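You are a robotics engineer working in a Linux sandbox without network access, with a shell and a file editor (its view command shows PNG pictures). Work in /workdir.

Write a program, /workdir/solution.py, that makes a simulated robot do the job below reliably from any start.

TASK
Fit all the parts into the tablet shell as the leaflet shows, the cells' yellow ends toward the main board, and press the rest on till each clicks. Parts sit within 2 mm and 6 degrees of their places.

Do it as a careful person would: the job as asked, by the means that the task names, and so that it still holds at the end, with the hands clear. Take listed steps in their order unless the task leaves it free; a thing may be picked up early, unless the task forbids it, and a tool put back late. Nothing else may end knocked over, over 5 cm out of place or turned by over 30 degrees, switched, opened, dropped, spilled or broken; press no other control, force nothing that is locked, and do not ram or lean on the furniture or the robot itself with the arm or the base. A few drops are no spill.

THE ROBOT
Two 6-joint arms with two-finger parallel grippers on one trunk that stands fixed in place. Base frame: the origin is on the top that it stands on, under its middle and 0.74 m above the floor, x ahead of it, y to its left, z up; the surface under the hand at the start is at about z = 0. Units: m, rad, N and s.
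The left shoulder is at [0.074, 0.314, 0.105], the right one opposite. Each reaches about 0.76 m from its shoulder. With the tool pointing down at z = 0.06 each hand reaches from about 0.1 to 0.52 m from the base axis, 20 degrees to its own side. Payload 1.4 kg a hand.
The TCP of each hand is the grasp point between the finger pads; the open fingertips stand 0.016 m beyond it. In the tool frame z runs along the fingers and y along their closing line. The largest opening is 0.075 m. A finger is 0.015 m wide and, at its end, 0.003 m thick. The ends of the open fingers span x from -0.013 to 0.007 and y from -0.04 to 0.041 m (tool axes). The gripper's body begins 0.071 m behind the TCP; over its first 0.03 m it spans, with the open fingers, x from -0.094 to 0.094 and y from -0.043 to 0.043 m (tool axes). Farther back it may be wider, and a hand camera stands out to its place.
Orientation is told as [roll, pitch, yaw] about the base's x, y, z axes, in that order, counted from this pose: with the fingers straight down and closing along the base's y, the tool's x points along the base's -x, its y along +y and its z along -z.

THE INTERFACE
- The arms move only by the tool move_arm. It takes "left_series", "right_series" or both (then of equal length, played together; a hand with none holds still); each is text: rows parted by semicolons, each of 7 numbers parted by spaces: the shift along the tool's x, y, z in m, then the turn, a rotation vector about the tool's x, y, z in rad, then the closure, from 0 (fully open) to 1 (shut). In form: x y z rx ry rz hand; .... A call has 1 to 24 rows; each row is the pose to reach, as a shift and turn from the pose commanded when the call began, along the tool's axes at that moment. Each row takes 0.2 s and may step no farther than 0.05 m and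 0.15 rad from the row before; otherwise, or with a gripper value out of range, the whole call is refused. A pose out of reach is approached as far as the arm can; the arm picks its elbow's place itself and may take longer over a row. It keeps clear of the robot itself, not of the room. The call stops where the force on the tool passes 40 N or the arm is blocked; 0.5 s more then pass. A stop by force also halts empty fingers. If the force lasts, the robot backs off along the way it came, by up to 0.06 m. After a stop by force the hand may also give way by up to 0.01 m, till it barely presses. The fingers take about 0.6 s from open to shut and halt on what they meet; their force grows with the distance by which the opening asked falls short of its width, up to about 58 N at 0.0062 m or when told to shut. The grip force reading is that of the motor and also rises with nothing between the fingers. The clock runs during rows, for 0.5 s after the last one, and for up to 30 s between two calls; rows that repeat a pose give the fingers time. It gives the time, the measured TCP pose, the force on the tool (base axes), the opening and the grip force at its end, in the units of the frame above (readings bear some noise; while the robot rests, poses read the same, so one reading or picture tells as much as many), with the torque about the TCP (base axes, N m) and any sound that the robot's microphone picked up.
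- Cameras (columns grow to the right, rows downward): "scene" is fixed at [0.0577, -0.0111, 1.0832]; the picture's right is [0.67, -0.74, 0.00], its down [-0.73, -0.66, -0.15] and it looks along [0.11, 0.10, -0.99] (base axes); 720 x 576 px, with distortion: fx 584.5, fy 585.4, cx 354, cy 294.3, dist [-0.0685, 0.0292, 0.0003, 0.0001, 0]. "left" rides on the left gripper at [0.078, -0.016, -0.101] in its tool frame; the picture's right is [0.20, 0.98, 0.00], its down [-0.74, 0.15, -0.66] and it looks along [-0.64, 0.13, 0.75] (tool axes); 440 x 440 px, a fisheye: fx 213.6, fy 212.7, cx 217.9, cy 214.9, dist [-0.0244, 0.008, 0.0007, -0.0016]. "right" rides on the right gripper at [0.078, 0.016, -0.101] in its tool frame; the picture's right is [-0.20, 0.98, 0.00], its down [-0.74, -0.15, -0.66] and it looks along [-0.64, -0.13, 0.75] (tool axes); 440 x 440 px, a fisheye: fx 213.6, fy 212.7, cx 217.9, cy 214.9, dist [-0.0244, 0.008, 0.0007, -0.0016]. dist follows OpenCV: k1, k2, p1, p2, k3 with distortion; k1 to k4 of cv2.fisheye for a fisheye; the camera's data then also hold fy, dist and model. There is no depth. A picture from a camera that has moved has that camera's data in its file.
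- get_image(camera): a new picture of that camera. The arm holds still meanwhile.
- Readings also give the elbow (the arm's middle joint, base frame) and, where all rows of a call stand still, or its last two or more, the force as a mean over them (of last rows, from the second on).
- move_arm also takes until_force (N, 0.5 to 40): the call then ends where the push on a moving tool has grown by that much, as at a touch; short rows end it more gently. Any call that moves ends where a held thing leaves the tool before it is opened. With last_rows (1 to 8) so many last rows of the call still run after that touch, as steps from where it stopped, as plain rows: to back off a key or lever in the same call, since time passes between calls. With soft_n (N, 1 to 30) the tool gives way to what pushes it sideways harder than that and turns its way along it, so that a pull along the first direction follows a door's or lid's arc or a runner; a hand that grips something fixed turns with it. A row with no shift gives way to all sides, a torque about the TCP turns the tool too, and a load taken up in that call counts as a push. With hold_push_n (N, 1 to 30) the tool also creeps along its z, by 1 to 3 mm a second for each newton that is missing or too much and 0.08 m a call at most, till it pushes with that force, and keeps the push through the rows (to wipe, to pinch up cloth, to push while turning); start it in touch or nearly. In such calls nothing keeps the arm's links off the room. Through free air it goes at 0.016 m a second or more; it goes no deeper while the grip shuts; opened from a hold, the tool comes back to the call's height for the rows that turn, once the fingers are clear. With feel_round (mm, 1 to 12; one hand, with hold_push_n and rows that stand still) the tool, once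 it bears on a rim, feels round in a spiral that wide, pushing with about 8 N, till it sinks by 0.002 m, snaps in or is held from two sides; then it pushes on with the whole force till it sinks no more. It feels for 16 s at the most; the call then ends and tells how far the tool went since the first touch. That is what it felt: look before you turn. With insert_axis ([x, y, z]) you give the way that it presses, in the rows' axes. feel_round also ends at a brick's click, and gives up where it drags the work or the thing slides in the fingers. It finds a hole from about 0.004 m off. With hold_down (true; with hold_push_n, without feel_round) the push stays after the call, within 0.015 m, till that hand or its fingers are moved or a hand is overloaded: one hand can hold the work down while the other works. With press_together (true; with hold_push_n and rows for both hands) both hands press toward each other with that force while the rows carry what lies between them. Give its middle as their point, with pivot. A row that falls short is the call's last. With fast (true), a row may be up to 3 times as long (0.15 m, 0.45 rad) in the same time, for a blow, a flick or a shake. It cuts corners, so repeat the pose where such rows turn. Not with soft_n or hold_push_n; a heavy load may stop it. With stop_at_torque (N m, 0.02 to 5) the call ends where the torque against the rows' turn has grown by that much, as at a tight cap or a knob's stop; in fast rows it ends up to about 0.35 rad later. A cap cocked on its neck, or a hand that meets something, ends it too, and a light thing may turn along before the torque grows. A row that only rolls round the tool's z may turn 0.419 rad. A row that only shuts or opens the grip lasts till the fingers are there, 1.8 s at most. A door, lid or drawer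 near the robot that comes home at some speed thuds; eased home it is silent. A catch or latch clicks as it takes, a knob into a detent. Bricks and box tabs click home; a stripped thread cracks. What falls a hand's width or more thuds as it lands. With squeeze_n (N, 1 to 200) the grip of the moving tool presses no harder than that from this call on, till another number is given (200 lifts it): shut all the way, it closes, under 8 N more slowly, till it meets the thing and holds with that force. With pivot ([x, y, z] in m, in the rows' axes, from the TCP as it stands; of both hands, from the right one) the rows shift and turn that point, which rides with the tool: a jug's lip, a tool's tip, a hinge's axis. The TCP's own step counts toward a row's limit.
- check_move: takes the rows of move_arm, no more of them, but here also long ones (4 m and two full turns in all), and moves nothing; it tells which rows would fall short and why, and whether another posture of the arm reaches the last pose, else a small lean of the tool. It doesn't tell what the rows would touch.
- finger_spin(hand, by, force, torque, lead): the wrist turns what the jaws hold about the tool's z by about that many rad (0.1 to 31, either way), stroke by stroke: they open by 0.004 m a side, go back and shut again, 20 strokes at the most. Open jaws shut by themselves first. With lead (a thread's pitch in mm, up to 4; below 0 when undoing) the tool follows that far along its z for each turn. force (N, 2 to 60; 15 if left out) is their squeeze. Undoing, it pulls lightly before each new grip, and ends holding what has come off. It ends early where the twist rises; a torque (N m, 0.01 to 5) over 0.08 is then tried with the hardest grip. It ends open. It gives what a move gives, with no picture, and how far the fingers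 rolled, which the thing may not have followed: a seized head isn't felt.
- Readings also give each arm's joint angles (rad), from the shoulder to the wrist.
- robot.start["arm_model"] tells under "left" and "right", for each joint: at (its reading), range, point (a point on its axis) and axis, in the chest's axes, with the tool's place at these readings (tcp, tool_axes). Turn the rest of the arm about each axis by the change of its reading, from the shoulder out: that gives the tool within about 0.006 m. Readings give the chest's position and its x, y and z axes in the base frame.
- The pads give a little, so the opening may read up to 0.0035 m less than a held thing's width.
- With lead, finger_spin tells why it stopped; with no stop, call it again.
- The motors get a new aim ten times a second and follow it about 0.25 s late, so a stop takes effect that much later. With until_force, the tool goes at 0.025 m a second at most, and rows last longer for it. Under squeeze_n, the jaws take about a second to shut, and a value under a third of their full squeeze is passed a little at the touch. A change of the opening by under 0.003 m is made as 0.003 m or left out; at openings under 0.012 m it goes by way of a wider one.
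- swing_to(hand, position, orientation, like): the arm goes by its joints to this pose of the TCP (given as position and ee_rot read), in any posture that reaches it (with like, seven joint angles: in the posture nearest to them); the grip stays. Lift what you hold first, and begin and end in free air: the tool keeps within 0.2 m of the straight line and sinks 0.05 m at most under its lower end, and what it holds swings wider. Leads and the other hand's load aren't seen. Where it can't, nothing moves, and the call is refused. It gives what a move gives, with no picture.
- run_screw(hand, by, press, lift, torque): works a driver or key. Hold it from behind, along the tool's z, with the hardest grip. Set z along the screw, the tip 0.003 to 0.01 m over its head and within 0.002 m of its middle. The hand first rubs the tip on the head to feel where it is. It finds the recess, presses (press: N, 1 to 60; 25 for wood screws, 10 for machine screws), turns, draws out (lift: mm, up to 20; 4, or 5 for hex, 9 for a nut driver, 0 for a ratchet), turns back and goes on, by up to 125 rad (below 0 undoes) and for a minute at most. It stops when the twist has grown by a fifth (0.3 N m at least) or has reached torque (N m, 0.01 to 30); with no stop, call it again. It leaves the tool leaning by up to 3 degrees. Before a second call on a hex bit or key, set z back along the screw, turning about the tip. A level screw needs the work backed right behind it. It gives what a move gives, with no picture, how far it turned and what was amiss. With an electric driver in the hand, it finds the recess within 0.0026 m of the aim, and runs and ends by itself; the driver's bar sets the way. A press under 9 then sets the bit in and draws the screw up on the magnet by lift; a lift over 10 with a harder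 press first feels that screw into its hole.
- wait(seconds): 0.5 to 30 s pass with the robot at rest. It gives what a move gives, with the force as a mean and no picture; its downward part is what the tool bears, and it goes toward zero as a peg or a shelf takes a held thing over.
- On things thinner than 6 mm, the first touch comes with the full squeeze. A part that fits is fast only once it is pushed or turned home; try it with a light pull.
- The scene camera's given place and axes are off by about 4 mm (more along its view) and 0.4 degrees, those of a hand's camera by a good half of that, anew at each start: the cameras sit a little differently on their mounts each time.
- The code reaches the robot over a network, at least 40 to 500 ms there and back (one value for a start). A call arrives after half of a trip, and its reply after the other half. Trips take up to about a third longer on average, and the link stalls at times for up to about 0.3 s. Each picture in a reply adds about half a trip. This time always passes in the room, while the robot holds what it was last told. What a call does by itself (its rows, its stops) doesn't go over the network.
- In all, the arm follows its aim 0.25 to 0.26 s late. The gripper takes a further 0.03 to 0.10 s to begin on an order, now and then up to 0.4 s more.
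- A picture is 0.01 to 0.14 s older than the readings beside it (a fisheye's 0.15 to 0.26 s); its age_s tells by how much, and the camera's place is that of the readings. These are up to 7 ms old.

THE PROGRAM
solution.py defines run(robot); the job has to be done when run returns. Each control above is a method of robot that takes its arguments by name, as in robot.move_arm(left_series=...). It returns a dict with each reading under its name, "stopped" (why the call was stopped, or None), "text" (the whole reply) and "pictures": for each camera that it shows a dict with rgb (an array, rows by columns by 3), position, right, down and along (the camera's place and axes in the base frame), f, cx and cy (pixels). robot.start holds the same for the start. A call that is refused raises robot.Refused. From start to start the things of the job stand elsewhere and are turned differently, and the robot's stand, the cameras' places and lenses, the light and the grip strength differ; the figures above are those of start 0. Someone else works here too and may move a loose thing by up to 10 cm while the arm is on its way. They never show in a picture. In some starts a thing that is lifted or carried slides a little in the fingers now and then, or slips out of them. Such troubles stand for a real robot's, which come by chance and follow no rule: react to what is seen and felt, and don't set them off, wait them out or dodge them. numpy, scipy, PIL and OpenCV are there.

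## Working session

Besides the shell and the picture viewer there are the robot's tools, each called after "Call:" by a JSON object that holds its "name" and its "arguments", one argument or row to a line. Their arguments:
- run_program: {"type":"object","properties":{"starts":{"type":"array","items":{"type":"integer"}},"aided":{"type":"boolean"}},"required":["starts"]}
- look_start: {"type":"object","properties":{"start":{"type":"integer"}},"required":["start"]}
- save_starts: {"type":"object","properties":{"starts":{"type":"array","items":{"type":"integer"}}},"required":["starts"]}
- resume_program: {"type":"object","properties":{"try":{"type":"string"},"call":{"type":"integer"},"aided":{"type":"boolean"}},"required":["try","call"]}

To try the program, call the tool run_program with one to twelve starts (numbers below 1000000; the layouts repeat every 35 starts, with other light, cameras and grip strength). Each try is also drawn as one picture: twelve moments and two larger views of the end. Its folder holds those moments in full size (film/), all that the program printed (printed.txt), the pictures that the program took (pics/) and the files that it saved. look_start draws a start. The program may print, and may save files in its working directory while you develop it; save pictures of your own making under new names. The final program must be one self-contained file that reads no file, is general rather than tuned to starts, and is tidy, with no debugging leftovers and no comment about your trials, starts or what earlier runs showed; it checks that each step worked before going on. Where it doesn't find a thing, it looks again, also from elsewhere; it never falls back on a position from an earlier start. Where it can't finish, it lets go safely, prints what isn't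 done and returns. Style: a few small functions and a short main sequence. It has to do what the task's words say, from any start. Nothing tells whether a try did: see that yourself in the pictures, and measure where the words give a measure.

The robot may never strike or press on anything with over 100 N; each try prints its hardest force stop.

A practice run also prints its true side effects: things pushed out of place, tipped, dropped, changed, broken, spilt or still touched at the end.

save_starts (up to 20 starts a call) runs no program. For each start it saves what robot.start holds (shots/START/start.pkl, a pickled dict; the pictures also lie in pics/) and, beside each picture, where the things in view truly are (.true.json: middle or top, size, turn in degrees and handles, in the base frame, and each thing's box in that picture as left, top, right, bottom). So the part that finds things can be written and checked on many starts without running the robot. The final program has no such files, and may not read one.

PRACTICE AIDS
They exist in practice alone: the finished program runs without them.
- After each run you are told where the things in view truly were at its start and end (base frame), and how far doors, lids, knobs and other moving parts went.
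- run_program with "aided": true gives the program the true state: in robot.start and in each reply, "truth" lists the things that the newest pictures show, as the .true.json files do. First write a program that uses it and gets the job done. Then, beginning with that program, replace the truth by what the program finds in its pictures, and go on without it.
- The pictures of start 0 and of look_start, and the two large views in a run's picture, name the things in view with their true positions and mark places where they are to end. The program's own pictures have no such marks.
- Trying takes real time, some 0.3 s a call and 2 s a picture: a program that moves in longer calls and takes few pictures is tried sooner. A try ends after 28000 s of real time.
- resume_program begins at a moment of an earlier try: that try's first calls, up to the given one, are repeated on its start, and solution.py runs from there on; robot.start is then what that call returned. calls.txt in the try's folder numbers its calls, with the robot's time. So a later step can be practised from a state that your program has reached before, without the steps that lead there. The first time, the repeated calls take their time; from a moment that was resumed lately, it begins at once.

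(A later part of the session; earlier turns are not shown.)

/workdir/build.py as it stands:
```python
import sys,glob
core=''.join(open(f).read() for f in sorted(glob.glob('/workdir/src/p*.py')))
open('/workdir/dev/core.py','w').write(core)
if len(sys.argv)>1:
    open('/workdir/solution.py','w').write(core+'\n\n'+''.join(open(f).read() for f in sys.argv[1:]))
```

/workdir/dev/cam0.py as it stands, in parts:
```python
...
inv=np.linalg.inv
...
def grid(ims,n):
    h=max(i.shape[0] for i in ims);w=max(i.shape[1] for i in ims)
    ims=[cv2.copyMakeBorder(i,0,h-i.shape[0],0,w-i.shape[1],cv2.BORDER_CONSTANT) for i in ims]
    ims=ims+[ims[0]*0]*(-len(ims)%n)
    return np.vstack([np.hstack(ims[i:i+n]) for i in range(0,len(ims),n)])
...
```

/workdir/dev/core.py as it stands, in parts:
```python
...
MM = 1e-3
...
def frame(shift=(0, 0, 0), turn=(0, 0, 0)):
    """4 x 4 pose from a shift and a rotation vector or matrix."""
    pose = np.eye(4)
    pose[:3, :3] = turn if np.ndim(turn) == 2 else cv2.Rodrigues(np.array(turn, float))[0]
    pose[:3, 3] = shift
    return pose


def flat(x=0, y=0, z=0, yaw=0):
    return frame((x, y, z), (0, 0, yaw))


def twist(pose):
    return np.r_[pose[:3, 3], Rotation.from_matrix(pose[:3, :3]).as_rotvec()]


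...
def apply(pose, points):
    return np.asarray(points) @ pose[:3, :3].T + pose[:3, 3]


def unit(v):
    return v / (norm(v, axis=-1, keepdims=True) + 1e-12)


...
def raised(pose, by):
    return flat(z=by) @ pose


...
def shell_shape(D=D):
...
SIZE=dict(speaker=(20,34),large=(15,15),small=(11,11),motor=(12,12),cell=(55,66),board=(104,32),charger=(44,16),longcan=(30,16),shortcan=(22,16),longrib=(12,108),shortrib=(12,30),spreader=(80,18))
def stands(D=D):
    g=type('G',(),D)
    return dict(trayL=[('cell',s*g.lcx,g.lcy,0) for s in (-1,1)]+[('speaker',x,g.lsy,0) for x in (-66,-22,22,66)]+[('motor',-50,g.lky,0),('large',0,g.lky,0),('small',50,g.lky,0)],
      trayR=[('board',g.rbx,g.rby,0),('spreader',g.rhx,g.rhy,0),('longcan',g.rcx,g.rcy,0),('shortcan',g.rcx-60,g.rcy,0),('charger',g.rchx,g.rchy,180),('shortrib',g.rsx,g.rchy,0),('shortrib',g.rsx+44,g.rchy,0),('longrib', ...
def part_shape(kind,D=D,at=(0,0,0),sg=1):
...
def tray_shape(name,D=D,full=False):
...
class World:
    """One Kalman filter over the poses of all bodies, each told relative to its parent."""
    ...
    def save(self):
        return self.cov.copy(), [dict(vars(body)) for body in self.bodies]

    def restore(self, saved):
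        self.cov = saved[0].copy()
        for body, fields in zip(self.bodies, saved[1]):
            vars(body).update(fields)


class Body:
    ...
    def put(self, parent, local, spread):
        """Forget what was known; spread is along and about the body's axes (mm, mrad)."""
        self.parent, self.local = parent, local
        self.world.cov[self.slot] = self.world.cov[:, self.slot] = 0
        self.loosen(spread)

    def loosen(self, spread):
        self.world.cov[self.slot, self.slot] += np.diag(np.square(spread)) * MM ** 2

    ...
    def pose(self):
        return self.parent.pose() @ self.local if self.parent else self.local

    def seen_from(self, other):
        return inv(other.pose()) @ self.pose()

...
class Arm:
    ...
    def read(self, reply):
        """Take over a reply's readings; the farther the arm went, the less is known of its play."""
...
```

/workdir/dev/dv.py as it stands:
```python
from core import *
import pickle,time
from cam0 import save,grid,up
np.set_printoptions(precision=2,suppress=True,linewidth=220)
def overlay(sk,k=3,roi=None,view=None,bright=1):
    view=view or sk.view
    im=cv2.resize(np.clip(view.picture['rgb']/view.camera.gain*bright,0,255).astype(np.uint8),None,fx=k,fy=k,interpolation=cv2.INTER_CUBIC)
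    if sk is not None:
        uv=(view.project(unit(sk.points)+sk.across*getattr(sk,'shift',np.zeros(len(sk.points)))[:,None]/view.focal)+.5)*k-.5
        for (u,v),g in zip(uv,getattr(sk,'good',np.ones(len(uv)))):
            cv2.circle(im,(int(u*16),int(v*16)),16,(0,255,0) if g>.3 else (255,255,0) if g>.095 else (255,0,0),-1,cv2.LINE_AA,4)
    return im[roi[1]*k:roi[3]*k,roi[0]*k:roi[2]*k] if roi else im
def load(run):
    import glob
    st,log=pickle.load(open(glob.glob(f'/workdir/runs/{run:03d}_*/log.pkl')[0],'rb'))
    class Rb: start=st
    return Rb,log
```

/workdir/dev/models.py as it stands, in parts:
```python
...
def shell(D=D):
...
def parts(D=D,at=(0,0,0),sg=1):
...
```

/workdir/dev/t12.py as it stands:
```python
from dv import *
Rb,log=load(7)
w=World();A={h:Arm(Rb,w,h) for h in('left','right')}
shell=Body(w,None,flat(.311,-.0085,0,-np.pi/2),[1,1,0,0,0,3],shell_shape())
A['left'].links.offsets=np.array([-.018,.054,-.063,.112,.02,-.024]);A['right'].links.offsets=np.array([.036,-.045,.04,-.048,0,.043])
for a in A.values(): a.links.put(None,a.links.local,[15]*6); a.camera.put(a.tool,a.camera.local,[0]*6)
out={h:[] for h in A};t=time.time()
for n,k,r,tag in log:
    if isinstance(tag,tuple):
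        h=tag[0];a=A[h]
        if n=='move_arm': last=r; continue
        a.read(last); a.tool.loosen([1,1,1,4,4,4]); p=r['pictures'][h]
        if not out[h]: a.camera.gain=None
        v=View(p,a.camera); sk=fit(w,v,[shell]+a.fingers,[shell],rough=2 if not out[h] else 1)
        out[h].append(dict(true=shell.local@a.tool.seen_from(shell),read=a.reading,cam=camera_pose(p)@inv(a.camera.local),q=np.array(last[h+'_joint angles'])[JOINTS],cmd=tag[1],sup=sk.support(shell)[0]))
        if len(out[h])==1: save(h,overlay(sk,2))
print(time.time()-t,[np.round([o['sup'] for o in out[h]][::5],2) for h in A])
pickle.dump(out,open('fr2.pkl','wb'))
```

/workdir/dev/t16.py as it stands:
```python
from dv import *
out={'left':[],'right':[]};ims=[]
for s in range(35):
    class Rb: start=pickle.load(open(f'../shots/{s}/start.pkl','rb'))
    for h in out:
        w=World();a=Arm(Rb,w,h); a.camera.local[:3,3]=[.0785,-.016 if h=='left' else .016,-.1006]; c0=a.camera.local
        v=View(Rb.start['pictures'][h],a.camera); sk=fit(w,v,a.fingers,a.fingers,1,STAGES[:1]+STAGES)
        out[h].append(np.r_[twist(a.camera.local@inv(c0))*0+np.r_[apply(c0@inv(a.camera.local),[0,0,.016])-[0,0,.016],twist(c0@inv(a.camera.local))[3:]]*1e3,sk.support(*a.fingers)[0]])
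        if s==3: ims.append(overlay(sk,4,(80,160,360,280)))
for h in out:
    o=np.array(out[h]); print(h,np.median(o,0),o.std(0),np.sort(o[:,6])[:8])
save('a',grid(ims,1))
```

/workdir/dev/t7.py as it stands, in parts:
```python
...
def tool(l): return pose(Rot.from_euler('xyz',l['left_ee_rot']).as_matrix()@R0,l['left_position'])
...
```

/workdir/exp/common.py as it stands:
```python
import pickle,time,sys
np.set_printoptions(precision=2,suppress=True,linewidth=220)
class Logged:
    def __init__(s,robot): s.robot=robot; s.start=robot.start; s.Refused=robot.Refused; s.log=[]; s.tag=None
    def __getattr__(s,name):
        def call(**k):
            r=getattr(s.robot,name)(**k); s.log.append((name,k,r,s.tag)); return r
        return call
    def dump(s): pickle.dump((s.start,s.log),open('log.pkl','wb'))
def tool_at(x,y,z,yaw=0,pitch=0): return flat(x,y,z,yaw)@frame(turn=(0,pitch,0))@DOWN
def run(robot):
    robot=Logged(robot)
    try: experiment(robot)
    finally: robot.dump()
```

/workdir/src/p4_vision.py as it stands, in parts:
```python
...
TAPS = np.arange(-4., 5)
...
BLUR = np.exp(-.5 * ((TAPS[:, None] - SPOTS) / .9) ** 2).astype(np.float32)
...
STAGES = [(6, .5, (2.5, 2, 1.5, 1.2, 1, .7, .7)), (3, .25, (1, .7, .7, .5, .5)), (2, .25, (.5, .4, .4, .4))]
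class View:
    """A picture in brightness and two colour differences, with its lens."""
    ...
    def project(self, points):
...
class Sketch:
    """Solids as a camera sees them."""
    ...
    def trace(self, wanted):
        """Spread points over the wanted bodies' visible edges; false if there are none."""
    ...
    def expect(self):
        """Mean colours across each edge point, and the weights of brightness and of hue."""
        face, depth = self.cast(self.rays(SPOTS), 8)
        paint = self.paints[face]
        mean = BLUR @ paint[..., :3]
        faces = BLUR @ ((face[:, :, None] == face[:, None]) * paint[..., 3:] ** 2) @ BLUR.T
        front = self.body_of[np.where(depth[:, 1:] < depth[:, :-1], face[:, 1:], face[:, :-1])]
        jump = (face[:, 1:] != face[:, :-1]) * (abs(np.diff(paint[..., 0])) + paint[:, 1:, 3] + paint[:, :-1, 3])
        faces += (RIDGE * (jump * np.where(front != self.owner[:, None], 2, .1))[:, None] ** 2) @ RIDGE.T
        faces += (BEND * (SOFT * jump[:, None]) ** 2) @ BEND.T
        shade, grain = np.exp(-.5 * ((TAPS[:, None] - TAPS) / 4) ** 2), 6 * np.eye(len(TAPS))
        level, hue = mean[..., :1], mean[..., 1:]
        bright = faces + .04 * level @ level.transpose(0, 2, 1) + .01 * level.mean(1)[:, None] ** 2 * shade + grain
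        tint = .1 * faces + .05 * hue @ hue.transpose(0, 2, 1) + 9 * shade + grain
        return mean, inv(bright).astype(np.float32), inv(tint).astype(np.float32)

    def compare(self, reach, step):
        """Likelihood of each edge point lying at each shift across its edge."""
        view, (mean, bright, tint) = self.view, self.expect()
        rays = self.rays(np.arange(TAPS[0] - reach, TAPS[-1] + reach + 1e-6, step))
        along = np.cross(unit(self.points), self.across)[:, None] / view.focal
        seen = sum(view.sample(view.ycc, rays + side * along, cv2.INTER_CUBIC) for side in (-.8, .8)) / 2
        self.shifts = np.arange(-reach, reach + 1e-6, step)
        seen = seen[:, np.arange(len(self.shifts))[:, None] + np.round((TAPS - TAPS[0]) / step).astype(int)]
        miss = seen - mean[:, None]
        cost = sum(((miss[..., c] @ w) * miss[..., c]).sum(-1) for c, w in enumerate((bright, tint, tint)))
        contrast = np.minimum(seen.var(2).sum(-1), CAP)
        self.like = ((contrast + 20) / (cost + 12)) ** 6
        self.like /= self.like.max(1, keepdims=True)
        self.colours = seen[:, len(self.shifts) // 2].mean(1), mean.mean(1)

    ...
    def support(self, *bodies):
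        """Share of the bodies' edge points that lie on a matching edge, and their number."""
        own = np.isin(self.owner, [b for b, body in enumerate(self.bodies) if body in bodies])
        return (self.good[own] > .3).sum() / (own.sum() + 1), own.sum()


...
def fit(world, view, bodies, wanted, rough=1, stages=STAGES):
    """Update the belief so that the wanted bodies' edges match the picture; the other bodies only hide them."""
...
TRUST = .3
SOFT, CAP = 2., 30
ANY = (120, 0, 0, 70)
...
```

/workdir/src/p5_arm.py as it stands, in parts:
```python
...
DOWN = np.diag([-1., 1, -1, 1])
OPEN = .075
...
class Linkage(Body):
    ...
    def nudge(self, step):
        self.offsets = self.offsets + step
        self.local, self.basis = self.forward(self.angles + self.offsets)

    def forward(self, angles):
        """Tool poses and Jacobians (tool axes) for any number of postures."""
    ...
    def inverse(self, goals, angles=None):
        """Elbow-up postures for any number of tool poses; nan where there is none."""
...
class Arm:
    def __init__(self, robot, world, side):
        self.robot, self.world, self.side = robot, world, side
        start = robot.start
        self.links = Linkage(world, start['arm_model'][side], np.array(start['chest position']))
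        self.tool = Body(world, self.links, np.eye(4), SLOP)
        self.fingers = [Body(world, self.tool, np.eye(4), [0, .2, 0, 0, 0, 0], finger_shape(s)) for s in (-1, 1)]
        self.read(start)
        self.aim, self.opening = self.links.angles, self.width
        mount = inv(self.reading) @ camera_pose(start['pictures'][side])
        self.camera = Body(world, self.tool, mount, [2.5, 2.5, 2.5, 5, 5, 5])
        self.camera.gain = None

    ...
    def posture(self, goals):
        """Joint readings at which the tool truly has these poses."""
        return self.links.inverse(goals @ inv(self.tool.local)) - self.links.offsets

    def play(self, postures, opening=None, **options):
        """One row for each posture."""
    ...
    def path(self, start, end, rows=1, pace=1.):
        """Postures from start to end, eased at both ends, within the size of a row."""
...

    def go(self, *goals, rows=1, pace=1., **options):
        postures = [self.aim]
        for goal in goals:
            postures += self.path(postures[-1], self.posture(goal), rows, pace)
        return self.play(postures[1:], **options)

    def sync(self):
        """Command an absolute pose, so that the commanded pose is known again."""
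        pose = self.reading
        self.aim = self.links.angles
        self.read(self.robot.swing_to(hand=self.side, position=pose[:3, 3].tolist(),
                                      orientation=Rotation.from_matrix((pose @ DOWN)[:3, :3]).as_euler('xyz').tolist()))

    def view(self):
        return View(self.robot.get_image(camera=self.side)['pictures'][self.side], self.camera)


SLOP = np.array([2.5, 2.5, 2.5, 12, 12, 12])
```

View /workdir/v/a.png

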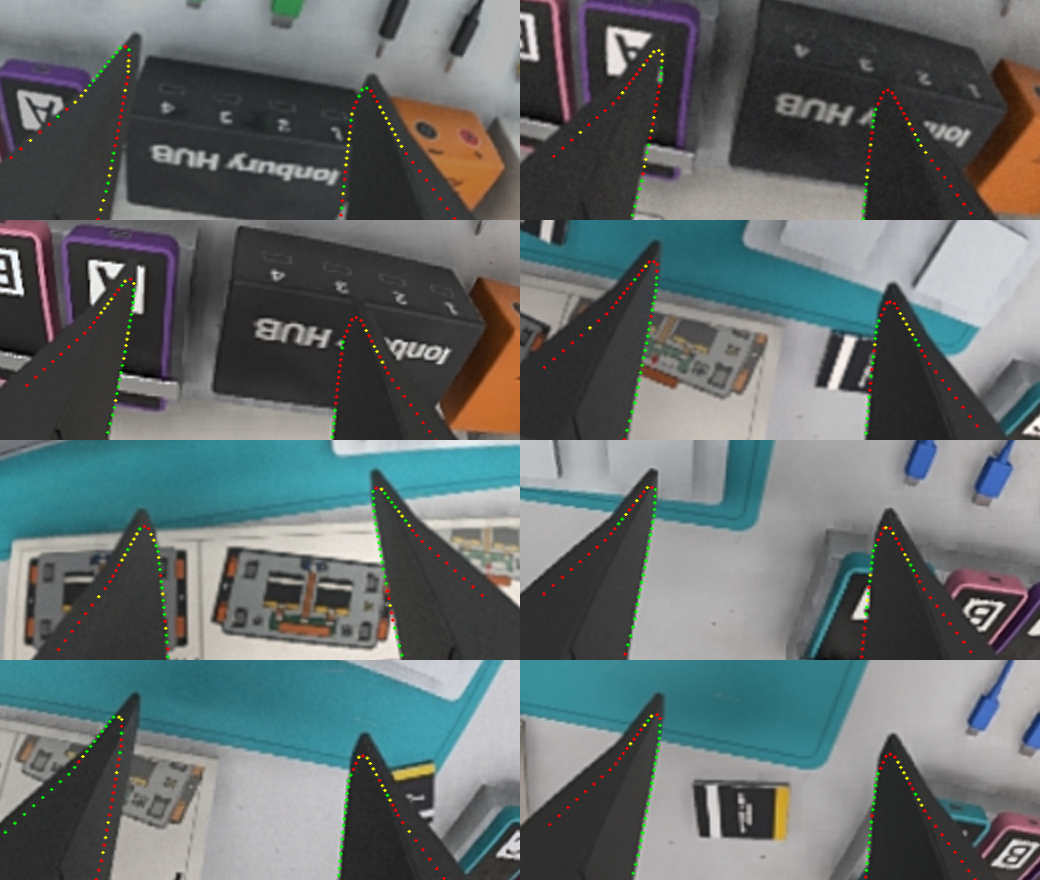

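```bash
cd /workdir; sed -i 's/        contrast = np.minimum(seen.var(2).sum(-1), CAP)/        self.cost, self.seen = cost, seen\n&/' src/p4_vision.py; python3 build.py; cd dev; cat > t17.py <<'E'
from dv import *
np.set_printoptions(precision=0)
for s in range(35):
    class Rb: start=pickle.load(open(f'../shots/{s}/start.pkl','rb'))
    h='left'
    w=World();a=Arm(Rb,w,h); a.camera.local[:3,3]=[.0785,-.016,-.1006]; c0=a.camera.local
    v=View(Rb.start['pictures'][h],a.camera); sv=w.save(); sk=fit(w,v,a.fingers,a.fingers,1,STAGES[:1]+STAGES)
    if .5<sk.support(*a.fingers)[0]<.6:
        d=lambda:apply(c0@inv(a.camera.local),[0,0,.016])*1e3-[0,0,16]
        print(s,d()); w.restore(sv)
        for k in range(3):
            sk=fit(w,v,a.fingers,a.fingers,1,[(1,1,(100,))]); print(' rough',d()); w.restore(sv)
        sk=Sketch(v,a.fingers);sk.trace(a.fingers);sk.compare(6,1)
        for i in range(0,len(sk.cost),14): print(sk.cost[i],sk.seen[i,6,:,0])
        break
E
python3 t17.py
```

```text
5 [-1. -2.  3.]
 rough [ 0. -0.  0.]
 rough [ 0. -0.  0.]
 rough [ 0. -0.  0.]
[ 33.  33.  34.  38.  51.  85. 150. 138.  26.  65. 155. 278. 286.] [133. 132. 132. 134. 139. 137. 111.  62.  45.]
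[164. 152. 113.  47.  17.  93. 132. 167.  50.  14.  60.  80.  70.] [135. 117.  77.  51.  49.  50.  50.  52.  54.]
[42. 37. 28.  8.  9. 26. 36. 36.  9.  2.  2.  2.  2.] [89. 78. 59. 49. 50. 51. 51. 51. 49.]
[1196. 1306. 1213.  761.  287.  446.  558.  706.  327.    8.    3.    1.    2.] [236. 193. 120.  54.  45.  49.  49.  49.  49.]
[170. 119.  68.   1.  76. 123. 183. 118.  44.  41.  42.  40.  39.] [ 58.  94. 129. 139. 139. 139. 139. 138. 139.]
[36. 32. 27. 18. 18. 26. 38. 40. 37. 35. 29. 24. 22.] [ 52.  64.  77.  90. 100. 108. 110. 111. 113.]
[155. 114.  95. 128. 240. 328. 208. 170. 198. 313. 275. 148.  31.] [ 50.  70.  99. 109.  94.  67.  54.  50.  47.]
```

```bash
cd /workdir; python3 - <<'E'
s=open('src/p4_vision.py').read()
s=s.replace("""        faces = BLUR @ ((face[:, :, None] == face[:, None]) * paint[..., 3:] ** 2) @ BLUR.T
""","""        faces = BLUR @ ((face[:, :, None] == face[:, None]) * paint[..., 3:] ** 2) @ BLUR.T
        self.contrast = mean.var(1).sum(-1) + np.trace(faces, 0, 1, 2) / len(TAPS) - faces.mean((1, 2))
        faces += (BLUR * (paint[:, None, :, 3] / ROUGH) ** 4) @ BLUR.T
""")
s=s.replace("np.minimum(seen.var(2).sum(-1), CAP)","np.minimum(seen.var(2).sum(-1), np.minimum(self.contrast / 4, CAP)[:, None])")
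s=s.replace("SOFT, CAP = 2., 30","SOFT, CAP, ROUGH = 2., 100, 10")
open('src/p4_vision.py','w').write(s)
E
python3 build.py; cd dev; for o in "2,100,10" "2,100,1000" "2,40,10" "3,200,10"; do echo $o; sed "s/^out=/import core; core.SOFT,core.CAP,core.ROUGH=$o\nout=/" t16.py > t16b.py; python3 t16b.py; done;  python3 t12.py; python3 t13.py | grep "read - true"
```

```text
2,100,10
left [ 0.74 -0.12  0.65  1.3   1.31 -0.51  0.65] [2.02 1.36 2.2  1.74 0.93 1.23 0.17] [0.23 0.31 0.37 0.37 0.4  0.44 0.45 0.46]
right [ 1.1  -0.34  0.34  0.86  1.83  0.1   0.83] [1.96 1.35 1.71 1.89 1.25 1.43 0.08] [0.53 0.65 0.66 0.73 0.73 0.75 0.76 0.77]
2,100,1000
left [ 0.74  0.09  0.85  1.61  0.77 -1.14  0.78] [2.02 1.36 2.23 2.01 1.12 1.33 0.14] [0.35 0.41 0.53 0.56 0.57 0.57 0.58 0.6 ]
right [ 1.12 -0.32  0.49  0.66  1.78  0.6   0.86] [1.97 1.35 1.69 2.05 1.26 1.52 0.04] [0.73 0.78 0.78 0.79 0.81 0.81 0.83 0.84]
2,40,10
left [ 0.74 -0.13  0.65  0.9   1.15 -0.61  0.65] [2.05 1.37 2.2  1.67 1.   1.27 0.18] [0.24 0.26 0.28 0.37 0.38 0.42 0.42 0.44]
right [ 1.1  -0.32  0.36  0.89  1.64  0.34  0.83] [1.96 1.35 1.7  1.83 1.22 1.37 0.08] [0.52 0.64 0.66 0.71 0.72 0.72 0.72 0.74]
3,200,10
left [ 0.74 -0.02  0.66  1.42  1.36 -0.61  0.66] [2.02 1.36 2.2  1.75 0.91 1.2  0.17] [0.23 0.34 0.36 0.37 0.4  0.44 0.44 0.45]
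right [ 1.09 -0.35  0.34  0.92  1.97  0.16  0.82] [1.97 1.35 1.7  1.93 1.26 1.46 0.07] [0.56 0.64 0.65 0.74 0.75 0.75 0.75 0.76]
11.613531112670898 [array([0.93, 0.95, 0.93, 0.93, 0.93, 0.94, 0.94, 0.93, 0.93, 0.93]), array([0.92, 0.9 , 0.93, 0.92, 0.93, 0.93, 0.92, 0.93, 0.92, 0.92])]
left read - true [0.67 0.99 0.43 1.51 1.66 2.58]
right read - true [0.44 0.58 0.26 1.17 0.82 2.33]
```

```bash
cd /workdir; python3 - <<'E'
s=open('src/p4_vision.py').read()
s=s.replace("""        faces += (BLUR * (paint[:, None, :, 3] / ROUGH) ** 4) @ BLUR.T
""","").replace("SOFT, CAP, ROUGH = 2., 100, 10","SOFT, CAP = 2., 100").replace("        self.cost, self.seen = cost, seen\n","")
open('src/p4_vision.py','w').write(s)
s=open('src/p5_arm.py').read()
a=s.index("    def go(self");b=s.index("    def sync")
s=s[:a]+'''    def go(self, *goals, rows=1, pace=1., **options):
        """Move through these poses; the last aim lies beyond its pose by what friction holds back."""
        return self.drive([self.posture(goal) for goal in goals], rows, pace, **options)

    def drive(self, targets, rows=1, pace=1., still=.001, **options):
        travel = targets[-1] - ([self.links.angles] + targets)[-2]
        way, joints = np.sign(travel) * (abs(travel) > still), np.arange(6)
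        side = (way > 0).astype(int)
        lead = np.where(way == 0, self.lag.mean(0), self.lag[side, joints])
        postures = [self.aim]
        for target in targets[:-1] + [targets[-1] + lead]:
            postures += self.path(postures[-1], target, rows, pace)
        done = self.play(postures[1:], **options)
        miss = np.clip(targets[-1] - self.links.angles, -.006, .006)
        self.lag[side, joints] += .4 * miss * (way != 0) * done
        return done

'''+s[b:]
s=s.replace("        self.aim, self.opening = self.links.angles, self.width\n","        self.aim, self.opening = self.links.angles, self.width\n        self.lag = np.array([[-3, -12, -5, -3, -4, -4.5], [3, 10, 6, 3, 4, 4.5]]) * MM\n")
open('src/p5_arm.py','w').write(s)
E
cat > exp/lab.py <<'E'
TIP=flat(-.0006,0,.016)
SEATS=dict(speaker=[(s*99,t*48,18) for s in(-1,1) for t in(-1,1)],large=[(-70,50,18)],small=[(70,50,18)],motor=[(-99,0,18)],cell=[(-40,-14,18),(40,-14,18)],board=[(0,48,19.3)],charger=[(0,-67,18)],
  longcan=[(-24,54,21.8)],shortcan=[(22,54,21.8)],longrib=[(0,-13.3,22.3)],shortrib=[(-40,25.5,22.4),(40,25.5,22.4)],spreader=[(0,54,23.8)])
def seat(kind,i=0): return flat(*(np.array(SEATS[kind][i])*MM))
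class Lab:
    def __init__(s,robot):
        s.robot=robot; w=s.w=World(); s.L,s.R=Arm(robot,w,'left'),Arm(robot,w,'right'); s.n=0
        s.shell=Body(w,None,flat(.311,-.0085,0,-np.pi/2),[2,2,1,0,0,10],shell_shape())
        s.trays={n:Body(w,None,flat(x,y,0,np.radians(a)),[2,2,.5,0,0,10],tray_shape(n)) for n,x,y,a in(('trayL',.335,.245,-90),('trayR',.343,-.269,-88))}
        s.parts={}
        for n,t in s.trays.items():
            for k,x,y,a in stands()[n]:
                if k not in('cell','board'): s.add(k,t,flat(x*MM,y*MM,.012,np.radians(a)),[.4,.4,.1,0,0,10])
        s.add('cell',None,flat(.139,-.042,0,np.radians(135)),[2,2,.3,3,3,20]); s.add('cell',None,flat(.285,.42,.004,np.radians(-137)),[2,2,1,60,60,20]); s.add('board',None,flat(.17,-.222,0,np.radians(-104)),[2,2,.3,3,3,20])
        s.L.links.offsets=np.array([-.018,.054,-.063,.112,.02,-.024]);s.R.links.offsets=np.array([.036,-.045,.04,-.048,0,.043])
        for a in(s.L,s.R):
            a.links.put(None,a.links.local,[12]*6); a.links.nudge(0); a.sync()
            v=a.view(); fit(w,v,a.fingers,a.fingers)
    def add(s,k,parent,T,spread):
        b=Body(s.w,parent,T,spread,part_shape(k)); b.kind=k; s.parts.setdefault(k,[]).append(b)
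    def look(s,a,rough=0,note=''):
        v=a.view(); t=time.process_time()
        tip=(a.tool.pose()@TIP)[:3,3]; near=lambda b,d:norm(b.pose()[:2,3]-tip[:2])<d
        B=[b for b in [s.shell,*s.trays.values()] if near(b,.22)]+[b for l in s.parts.values() for b in l if near(b,.15)]
        sk=fit(s.w,v,B+a.fingers,B+a.fingers,rough,STAGES if rough else STAGES[:1]+STAGES[2:]); s.sk=sk
        s.robot.log[-1]+=({b.slot.start:b.seen_from(a.camera) for b in B+a.fingers},)
        s.cpu=time.process_time()-t
        return sk
    def snap(s,name,part):
        sk=s.sk; v=sk.view; k=6; im=np.clip(v.picture['rgb']/v.camera.gain*1.2,0,255).astype(np.uint8)
        u0,v0=(v.project(part.seen_from(v.camera)[:3,3])).astype(int)-(45,35); u0=np.clip(u0,0,350); v0=np.clip(v0,0,370)
        im=cv2.resize(im[v0:v0+70,u0:u0+90],None,fx=k,fy=k,interpolation=cv2.INTER_CUBIC)
        uv=(v.project(unit(sk.points)+sk.across*sk.shift[:,None]/v.focal)-(u0,v0)+.5)*k-.5
        for (x,y),g in zip(uv,sk.good): cv2.circle(im,(int(x*16),int(y*16)),16,(0,255,0) if g>.3 else (255,0,0),-1,cv2.LINE_AA,4)
        cv2.putText(im,name,(4,18),0,.6,(255,255,0),2); cv2.imwrite(f'snap{s.n:03d}.png',im[...,::-1]); s.n+=1
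    def servo(s,a,goal,point,tol,tries=4,tag='',part=None):
        """goal(): tool pose; point: frame in tool at which the error counts"""
        for k in range(tries+1):
            s.look(a); G=goal(); e=twist(inv(G@point())@a.tool.pose()@point())*1e3
            print(f'   {tag} err',e,'sup %.2f'%s.sk.support(*s.sk.bodies)[0],'part %.2f/%d'%s.sk.support(part),'cpu %.2f'%s.cpu)
            if (abs(e)<tol).all() or k==tries: return e
            a.go(G,rows=2)
    def pick(s,a,p,quarter,z,tilt=0,squeeze=15,gap=.008):
        G=flat(z=z*MM,yaw=quarter*np.pi/2)@frame(turn=(0,tilt,0))@DOWN@inv(TIP); w=SIZE[p.kind][(quarter+1)%2]*MM
        goal=lambda h:raised(p.pose()@G,h); print('PICK',p.kind)
        a.go(raised(a.tool.pose(),max(0,.075-a.tool.pose()[2,3])),goal(.035),opening=min(OPEN,w+gap)); s.look(a,1)
        a.go(goal(.010),rows=2); s.servo(a,lambda:goal(.010),lambda:TIP,[1.5,1.5,3,30,30,30],2,'hover',p)
        a.go(goal(0),rows=3); s.servo(a,lambda:goal(0),lambda:TIP,[1,1,.6,30,30,30],3,'grasp',p); s.snap('grasp '+p.kind,p)
        T=p.seen_from(a.tool); a.play([a.aim]*2,opening=0,squeeze_n=squeeze)
        print('   closed',a.width,a.reply[a.side+'_grasp_force'],a.force,a.reply['stopped'],'t',a.reply['t'])
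        N=inv(G); d=twist(inv(N)@T); N[0,3]=T[0,3];N[2,3]=T[2,3]
        p.put(a.tool,N,[.7,.2,.4,30,10,10] if quarter%2==0 else [.2,.7,.4,10,30,10]); 
        a.go(goal(0) if 0 else raised(a.tool.pose(),.035),rows=3); s.look(a); s.snap('held '+p.kind,p)
        print('   in hand',twist(G@p.local)*1e3,'before',d*1e3,'sup',s.sk.support(p),a.width)
    def off(s,p,S): return twist(inv(s.shell.pose()@S)@p.pose())*1e3
    def hover(s,a,p,S,h,tol=[.4,.4,1,20,20,6],tries=5,far=True):
        goal=lambda h:raised(s.shell.pose()@S@inv(p.local),h)
        if far:
            a.go(goal(.035)); s.look(a,1); a.go(goal(h+.004),rows=2); s.look(a)
        a.go(goal(h),rows=2)
        return s.servo(a,lambda:goal(h),lambda:p.local,tol,tries,'seat',p)
    def report(s,a,p,S,tag,loose=None):
        if loose is not None: p.loosen(loose)
        s.look(a); s.snap(tag,p); t=a.reply['text']
        print(f'   {tag}: off',s.off(p,S),'tip',twist(inv(s.shell.pose()@S)@a.tool.pose()@TIP)[:3]*1e3,'F',a.force,'w',a.width,'sup %.2f'%s.sk.support(p)[0],a.reply['stopped'],[l for l in t.split('\n') if not l.startswith(('left_','right_','chest','t:'))])
    def down(s,a,by,rows=3,**k):
        a.play(a.path(a.aim,a.links.inverse(raised(a.links.forward(a.aim)[0],-by),a.aim),rows),**k)
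    def release(s,a,p,S,gap=.004):
        T=p.seen_from(s.shell); a.play([a.aim]*2,opening=a.width+gap); p.put(s.shell,T,[.5,.5,.7,20,20,20])
        s.report(a,p,S,'open'); a.go(raised(a.tool.pose(),.03),rows=2); s.report(a,p,S,'left',[.3,.3,.3,10,10,10])
    def press(s,a,p,S,forces=(8,16,25),at=(0,0),top=6):
        T=a.tool.pose(); 
        goal=lambda h:frame(apply(p.pose(),[at[0]*MM,at[1]*MM,top*MM+h]),T[:3,:3])@inv(TIP)
        a.go(goal(.006),rows=2,opening=0); s.look(a); a.go(goal(.001),rows=2); s.report(a,p,S,'over')
        for f in forces:
            a.play([a.aim]*8,hold_push_n=f); s.report(a,p,S,f'press{f}',[.2,.2,.4,10,10,10])
        s.lift(a); s.report(a,p,S,'after',[.2,.2,.4,10,10,10])
    def lift(s,a):
        a.read(s.robot.move_arm(**{a.side+'_series':';'.join(f'0 0 {-z} 0 0 0 {1-a.opening/OPEN}' for z in(.02,.04,.06))})); a.sync()
E
cat > exp/e2.py <<'E'
def experiment(robot):
    s=Lab(robot); L=s.L
    L.go(tool_at(.3,.28,.09))
    for i,(p,k,shift) in enumerate(zip(s.parts['speaker'][::-1][:2],(0,1),((0,0),(.001,0)))):
        S=seat('speaker',k)
        s.pick(L,p,1,1.5)
        s.hover(L,p,flat(*shift)@S,.004); s.report(L,p,S,'hover')
        for j in range(3):
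            s.down(L,.004); s.report(L,p,S,f'down{j}',[.1,.1,.2,10,10,3])
        if i==1:
            L.play([L.aim]*8,hold_push_n=8); s.report(L,p,S,'push8',[.3,.3,.5,20,20,5])
            L.play([L.aim]*8,hold_push_n=12,feel_round=2); s.report(L,p,S,'feel',[.3,.3,.5,20,20,5])
            T=p.seen_from(s.shell); L.play([L.aim]*2,opening=.024); p.put(s.shell,T,[.5,.5,.7,20,20,20]); s.lift(L); s.report(L,p,S,'left')
        else: s.release(L,p,S)
        s.press(L,p,S)
E
cat > dev/snaps.py <<'E'
import sys,glob,cv2
from cam0 import grid
run=int(sys.argv[1]); F=sorted(glob.glob(f'/workdir/runs/{run:03d}_*/snap*.png'))
idx=eval(f'[{sys.argv[2]}]') if len(sys.argv)>2 else range(len(F))
k=float(sys.argv[3]) if len(sys.argv)>3 else .62
cv2.imwrite('/workdir/v/a.png',grid([cv2.resize(cv2.imread(F[i]),None,fx=k,fy=k,interpolation=cv2.INTER_AREA) for i in idx],int(1400/540/k)))
E
python3 build.py exp/common.py exp/lab.py exp/e2.py
```

```text
(no output)
```

Call:
{"name": "run_program", "arguments": {
  "starts": [1]
}}

```text
start 1: the program ran to its end; ended at 128 s after 113 calls; force stops 0; side effects: none; picture: runs/008_start1/film.png
truly, at the start (base frame, m): battery cell middle [0.285, 0.42, 0.006], turned -137.0 degrees; battery cell middle [0.139, -0.042, 0.002], turned 135.0 degrees; main board middle [0.17, -0.222, 0.002], turned -104.0 degrees; short ribbon middle [0.262, -0.29, 0.013], turned -88.0 degrees; short ribbon middle [0.264, -0.334, 0.013], turned -88.0 degrees; speaker box middle [0.32, 0.311, 0.015], turned -90.0 degrees; speaker box middle [0.32, 0.267, 0.015], turned -90.0 degrees; speaker box middle [0.32, 0.223, 0.015], turned -90.0 degrees; speaker box middle [0.32, 0.179, 0.015], turned -90.0 degrees; large camera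 middle [0.25, 0.245, 0.015], turned -90.0 degrees; small camera middle [0.25, 0.195, 0.015], turned -90.0 degrees; vibration motor middle [0.25, 0.295, 0.014], turned -90.0 degrees; charging board middle [0.259, -0.224, 0.014], turned 92.0 degrees; long ribbon middle [0.399, -0.332, 0.013], turned -88.0 degrees; long shield can middle [0.329, -0.274, 0.013], turned -88.0 degrees; short shield can middle [0.327, -0.214, 0.013], turned -88.0 degrees
truly, at the end (base frame, m): battery cell middle [0.285, 0.42, 0.006], turned -137.0 degrees; battery cell middle [0.139, -0.042, 0.002], turned 135.0 degrees; main board middle [0.17, -0.222, 0.002], turned -104.0 degrees; short ribbon middle [0.262, -0.29, 0.013], turned -88.0 degrees; short ribbon middle [0.264, -0.334, 0.013], turned -88.0 degrees; speaker box middle [0.32, 0.311, 0.015], turned -90.0 degrees; speaker box middle [0.32, 0.267, 0.015], turned -90.0 degrees; speaker box middle [0.363, 0.086, 0.022], turned -90.0 degrees; speaker box middle [0.267, 0.089, 0.021], turned -89.0 degrees; large camera middle [0.25, 0.245, 0.015], turned -90.0 degrees; small camera middle [0.25, 0.195, 0.015], turned -90.0 degrees; vibration motor middle [0.25, 0.295, 0.014], turned -90.0 degrees; charging board middle [0.259, -0.224, 0.014], turned 92.0 degrees; long ribbon middle [0.399, -0.332, 0.013], turned -88.0 degrees; long shield can middle [0.329, -0.274, 0.013], turned -88.0 degrees; short shield can middle [0.327, -0.214, 0.013], turned -88.0 degrees
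   seat err [ 0.89 -0.25  0.71 -0.16 -4.79 -3.59] sup 0.84 part 0.62/67 cpu 0.09
   seat err [ 0.82  0.39 -0.25  2.01 -2.96 -0.37] sup 0.83 part 0.62/67 cpu 0.09
   seat err [ 0.11 -0.74 -0.01 -2.04  0.71  0.19] sup 0.83 part 0.65/67 cpu 0.09
   seat err [ 0.82  0.92 -0.49  5.42 -2.84  0.05] sup 0.82 part 0.57/67 cpu 0.09
   hover: off [ 1.82  0.9   3.53  6.01 -3.45  0.33] tip [1.95 2.78 5.47] F [0.  0.5 0.8] w 0.0196 sup 0.59 None ["left joints allow a turn about the tool's z of: [2.793, -1.396]"]
   down0: off [ 2.45  1.99  2.01 14.12 -8.19  0.57] tip [2.57 3.87 3.97] F [0.3 0.2 0.3] w 0.0196 sup 0.66 None ["left joints allow a turn about the tool's z of: [2.793, -1.396]"]
   down1: off [  2.47   2.06   1.6   16.38 -10.17   0.94] tip [2.58 3.94 3.56] F [ 1.  -0.7  3.1] w 0.0196 sup 0.69 None ["left joints allow a turn about the tool's z of: [2.793, -1.396]"]
   down2: off [  2.47   2.09   1.34  13.31 -13.51   1.58] tip [2.58 3.97 3.27] F [ 1.7 -0.7  5.9] w 0.0196 sup 0.70 None ["left joints allow a turn about the tool's z of: [2.793, -1.396]"]
   push8: off [  2.49   2.1    1.32  11.31 -19.75   2.3 ] tip [2.58 3.97 3.23] F [ 1.4 -1.5  6. ] w 0.0196 sup 0.66 None ["left joints allow a turn about the tool's z of: [2.793, -1.396]"]
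   feel: off [  2.74   1.03   0.72  -9.95 -46.52 -13.9 ] tip [2.85 2.93 2.18] F [-2.1 -0.6  7.4] w 0.0196 sup 0.78 None ["left joints allow a turn about the tool's z of: [2.793, -1.396]", 'the left tool went since the first touch: [-0.0003, 0.0, -0.0011]']
   left: off [  3.     0.54   0.3   -6.58 -54.89  -2.93] tip [-1.09  8.8  31.79] F [ 1.9 -0.9  0.7] w 0.0245 sup 0.83 None []
   over: off [  2.98   0.6    0.23  -3.37 -62.63  -0.25] tip [2.92 1.4  9.22] F [0.6 0.  0.7] w 0.0 sup 0.71 None ["left joints allow a turn about the tool's z of: [2.793, -1.396]"]
   press8: off [  2.99   0.63   0.24  -1.01 -66.64   3.15] tip [2.97 1.3  7.99] F [1.6 0.1 7.7] w 0.0 sup 0.67 None ["left joints allow a turn about the tool's z of: [2.793, -1.396]"]
   press16: off [  3.01   0.67   0.24   1.43 -70.27   5.97] tip [2.98 1.27 8.06] F [ 1.6  0.7 13.8] w 0.0 sup 0.64 None ["left joints allow a turn about the tool's z of: [2.793, -1.396]"]
   press25: off [  3.02   0.72   0.2    3.41 -72.81   6.35] tip [2.99 1.23 8.12] F [ 1.1  2.  22.1] w 0.0 sup 0.65 None ["left joints allow a turn about the tool's z of: [2.793, -1.396]"]
   after: off [  3.05   0.71   0.22   2.91 -72.26   6.52] tip [ 1.29 -3.52 17.26] F [ 0.6  0.5 -0.5] w 0.0 sup 0.72 None []
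```

```bash
cd /workdir; sed -i "s/if not l.startswith(('left_','right_','chest','t:'))/if not l.startswith(('left_','right_','chest','t:')) and 'joints allow' not in l/" exp/lab.py; sed 's/\["left joints allow[^"]*"\]*//' runs/008_start1/printed.txt | head -44 | cut -c1-170; cd dev; python3 snaps.py 8 0,1,2,5,7,8,11,12,15,18,20,21
```

```text
PICK speaker
   hover err [ 1.07 -0.44  0.82  2.51  5.92  0.34] sup 0.85 part 0.94/78 cpu 0.08
   grasp err [-0.18 -0.58 -0.3   2.11  3.16  0.16] sup 0.85 part 0.86/78 cpu 0.08
   closed 0.0196 13.6 [-0.6  0.   1.3] None t 11.9
   in hand [-0.13  0.97 -0.1  -2.17 -7.95 -1.44] before [-0.58 -0.18 -0.3   3.16  2.11  0.16] sup (np.float64(0.8636363636363636), np.int64(65)) 0.0196
   seat err [-1.15 -1.24 -1.26  1.91  3.33  0.1 ] sup 0.75 part 0.67/65 cpu 0.08
   seat err [-1.07 -1.1  -1.49  0.23  3.06 -1.56] sup 0.76 part 0.71/65 cpu 0.10
   seat err [ 0.82  0.15 -0.23 -0.39 -1.22 -1.7 ] sup 0.75 part 0.64/65 cpu 0.11
   seat err [ 0.12  0.78 -0.14  0.17 -2.36  0.49] sup 0.77 part 0.67/65 cpu 0.11
   seat err [-0.65 -0.06 -0.01 -3.07 -0.09  5.89] sup 0.77 part 0.67/65 cpu 0.11
   seat err [-1.1   0.19 -0.14  1.95  3.86  0.28] sup 0.74 part 0.61/65 cpu 0.11
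   hover: off [-1.04  0.14  3.91  2.09  3.    0.37] tip [-0.94 -0.62  5.25] F [-0.4  0.6 -0.7] w 0.0196 sup 0.64 None 
   down0: off [ 1.01  2.3   3.27 10.73 -4.99 -0.38] tip [1.09 1.53 4.58] F [ 0.8 -0.6  1. ] w 0.0196 sup 0.70 None 
   down1: off [ 0.11  1.07  0.29  7.7  -3.93  0.42] tip [0.19 0.3  1.56] F [ 0.7 -0.3  1. ] w 0.0196 sup 0.80 None 
   down2: off [ 0.25  1.    0.16  6.86 -5.53  0.8 ] tip [0.32 0.22 1.4 ] F [ 1.1 -0.4  6.1] w 0.0196 sup 0.81 None 
   open: off [ 0.06  1.06  0.05  0.68 -6.99  5.08] tip [0.45 0.43 0.82] F [1.6 0.4 6. ] w 0.0234 sup 0.70 None 
   left: off [ 0.08  1.01 -0.04 -2.35 -6.22  1.48] tip [ 1.52  1.66 28.71] F [ 1.  -1.1 -0.8] w 0.0234 sup 0.81 None 
   over: off [ 0.04  1.06 -0.16  0.51 -1.97 -0.07] tip [0.75 1.44 8.08] F [-0.1 -1.6  2.8] w 0.0 sup 0.69 None 
   press8: off [ 0.12  0.95 -0.43  4.38  3.95 -0.05] tip [0.93 1.28 8.01] F [ 0.  -0.3  7.7] w 0.0 sup 0.77 None 
   press16: off [ 0.09  0.87 -0.55  6.45  8.57  1.03] tip [0.89 1.2  7.93] F [ 1.8  0.3 15.1] w 0.0 sup 0.75 None 
   press25: off [-0.04  0.71 -0.9   8.88  8.48  0.59] tip [0.83 1.31 7.02] F [ 1.4  2.5 22.2] w 0.0 sup 0.78 None , 'heard: snap']
   after: off [-0.04  0.65 -0.91  7.53  8.75  1.33] tip [-3.4  -3.61 23.44] F [ 0.5 -0.2 -0.1] w 0.0 sup 0.78 None []
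PICK speaker
   hover err [ 1.71 -1.53 -1.42  1.17 -2.19  0.47] sup 0.86 part 0.94/77 cpu 0.05
   hover err [ 1.09 -0.56  0.87 -0.72  6.49 -1.8 ] sup 0.86 part 0.89/78 cpu 0.05
   grasp err [-0.15  0.21 -1.28  1.79 -2.58 -2.85] sup 0.81 part 0.81/78 cpu 0.05
   grasp err [ 0.63  0.55  0.85 -0.27  5.84  0.66] sup 0.86 part 0.90/79 cpu 0.05
   grasp err [-0.52  0.43  0.34  0.05 -0.39 -0.05] sup 0.83 part 0.82/79 cpu 0.05
   closed 0.0196 13.5 [ 1.6 -0.3 -0.3] None t 65.7
   in hand [ -0.03  -1.82  -0.35  -9.82 -16.62  -0.59] before [ 0.43 -0.52  0.34 -0.39  0.05 -0.05] sup (np.float64(0.8873239436619719), np.int64(70)) 0.0196
   seat err [-0.08  1.21  0.7   5.29  1.28  1.03] sup 0.82 part 0.56/67 cpu 0.09
   seat err [-0.27  0.8   0.72  5.23  2.13  1.83] sup 0.83 part 0.59/67 cpu 0.09
   seat err [ 0.89 -0.25  0.71 -0.16 -4.79 -3.59] sup 0.84 part 0.62/67 cpu 0.09
   seat err [ 0.82  0.39 -0.25  2.01 -2.96 -0.37] sup 0.83 part 0.62/67 cpu 0.09
   seat err [ 0.11 -0.74 -0.01 -2.04  0.71  0.19] sup 0.83 part 0.65/67 cpu 0.09
   seat err [ 0.82  0.92 -0.49  5.42 -2.84  0.05] sup 0.82 part 0.57/67 cpu 0.09
   hover: off [ 1.82  0.9   3.53  6.01 -3.45  0.33] tip [1.95 2.78 5.47] F [0.  0.5 0.8] w 0.0196 sup 0.59 None 
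   down0: off [ 2.45  1.99  2.01 14.12 -8.19  0.57] tip [2.57 3.87 3.97] F [0.3 0.2 0.3] w 0.0196 sup 0.66 None 
   down1: off [  2.47   2.06   1.6   16.38 -10.17   0.94] tip [2.58 3.94 3.56] F [ 1.  -0.7  3.1] w 0.0196 sup 0.69 None 
   down2: off [  2.47   2.09   1.34  13.31 -13.51   1.58] tip [2.58 3.97 3.27] F [ 1.7 -0.7  5.9] w 0.0196 sup 0.70 None 
   push8: off [  2.49   2.1    1.32  11.31 -19.75   2.3 ] tip [2.58 3.97 3.23] F [ 1.4 -1.5  6. ] w 0.0196 sup 0.66 None 
   feel: off [  2.74   1.03   0.72  -9.95 -46.52 -13.9 ] tip [2.85 2.93 2.18] F [-2.1 -0.6  7.4] w 0.0196 sup 0.78 None , 'the left tool went since the first touch: [-0.0
   left: off [  3.     0.54   0.3   -6.58 -54.89  -2.93] tip [-1.09  8.8  31.79] F [ 1.9 -0.9  0.7] w 0.0245 sup 0.83 None []
   over: off [  2.98   0.6    0.23  -3.37 -62.63  -0.25] tip [2.92 1.4  9.22] F [0.6 0.  0.7] w 0.0 sup 0.71 None 
```

View /workdir/v/a.png

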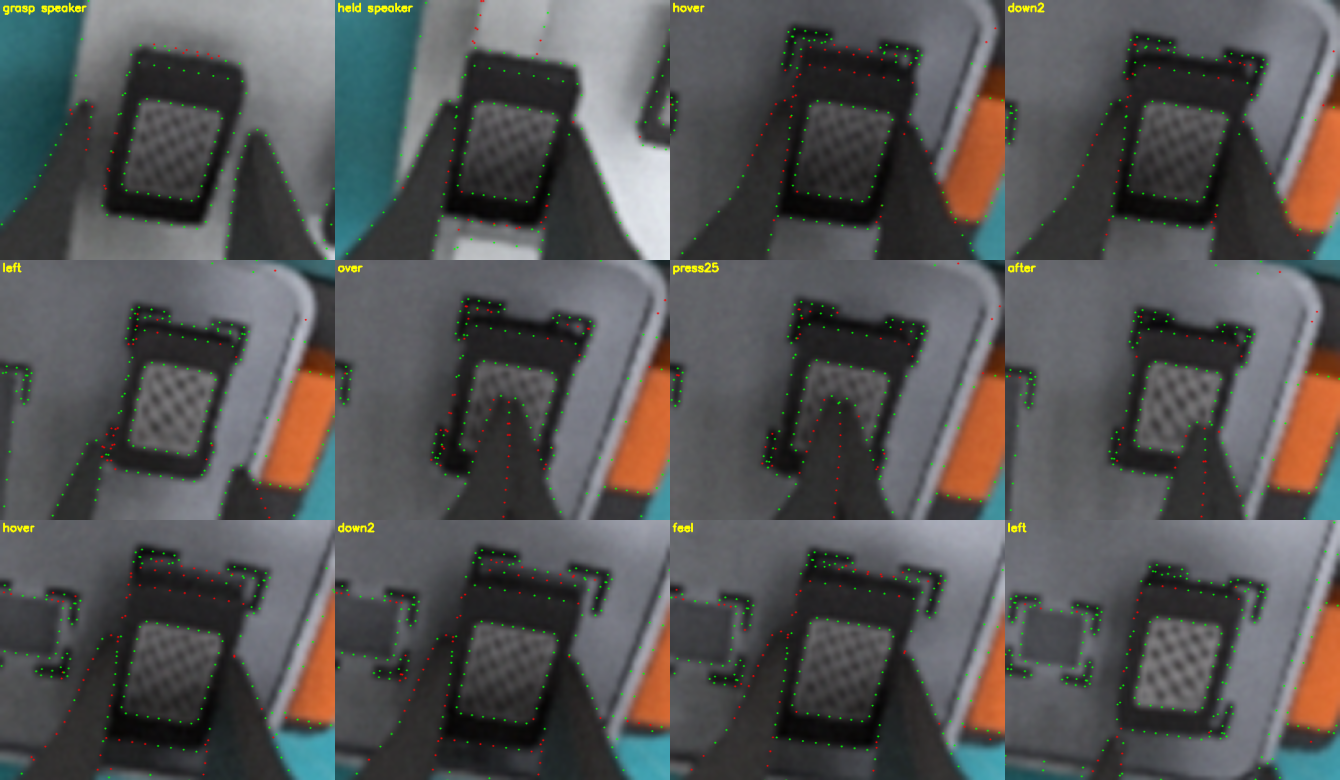

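```bash
cd /workdir
cat > exp/e3.py <<'E'
def experiment(robot):
    s=Lab(robot); a=s.L; rng=np.random.default_rng(0)
    G=tool_at(.29,.03,.042); a.go(raised(G,.04),opening=.02); s.look(a,1); a.go(G); s.look(a); a.go(G); s.look(a)
    q0=a.links.angles.copy(); ramp=lambda x,y,n:[x+(y-x)*(i+1)/n for i in range(n)]
    A=np.array([.02,-.035,-.025,.02,.02,.02]); W=np.array([0,0,0,.025,.025,.025])
    def dither(q,amp,n,hold=1): return [q+amp*(1-i/n)*(-1)**i for i in range(n) for _ in range(hold)]+[q]
    V=dict(all1=lambda q:[q+A]*2+[q], all4=lambda q:[q+A]*2+ramp(q+A,q,4), all10=lambda q:[q+A]*2+ramp(q+A,q,10),
           dith=lambda q:dither(q,A*[.6,.8,.7,.7,.7,.7],12),
           w1=lambda q:[q+W]*2+[q], w5=lambda q:[q+W]*2+ramp(q+W,q,5), wd=lambda q:dither(q,W*.6,10))
    for name,f in V.items():
        out=[]
        if name=='w1': q0[:3]=a.links.angles[:3]+a.lag.mean(0)[:3]
        for k in range(10):
            q=q0+rng.normal(0,.002,6)*(W>0 if name[0]=='w' else 1)
            a.play(f(q)); a.tool.loosen([1,1,1,4,4,4]); s.look(a)
            T=flat(.311,-.0085,0,-np.pi/2)@a.tool.seen_from(s.shell)
            if name=='all1' and k==0: off=a.links.inverse(T,q)-q
            out.append(np.r_[twist(inv(a.links.forward(q+off)[0]@TIP)@T@TIP),a.links.inverse(T,q)-q-off]*1e3)
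        o=np.array(out); print(name,'sd',o[2:].std(0),'first',(o[0]-o[2:].mean(0))[:3],'diff',np.diff(o[2:,:3],axis=0).std(0)/2**.5)
E
python3 build.py exp/common.py exp/lab.py exp/e3.py
```

```text
(no output)
```

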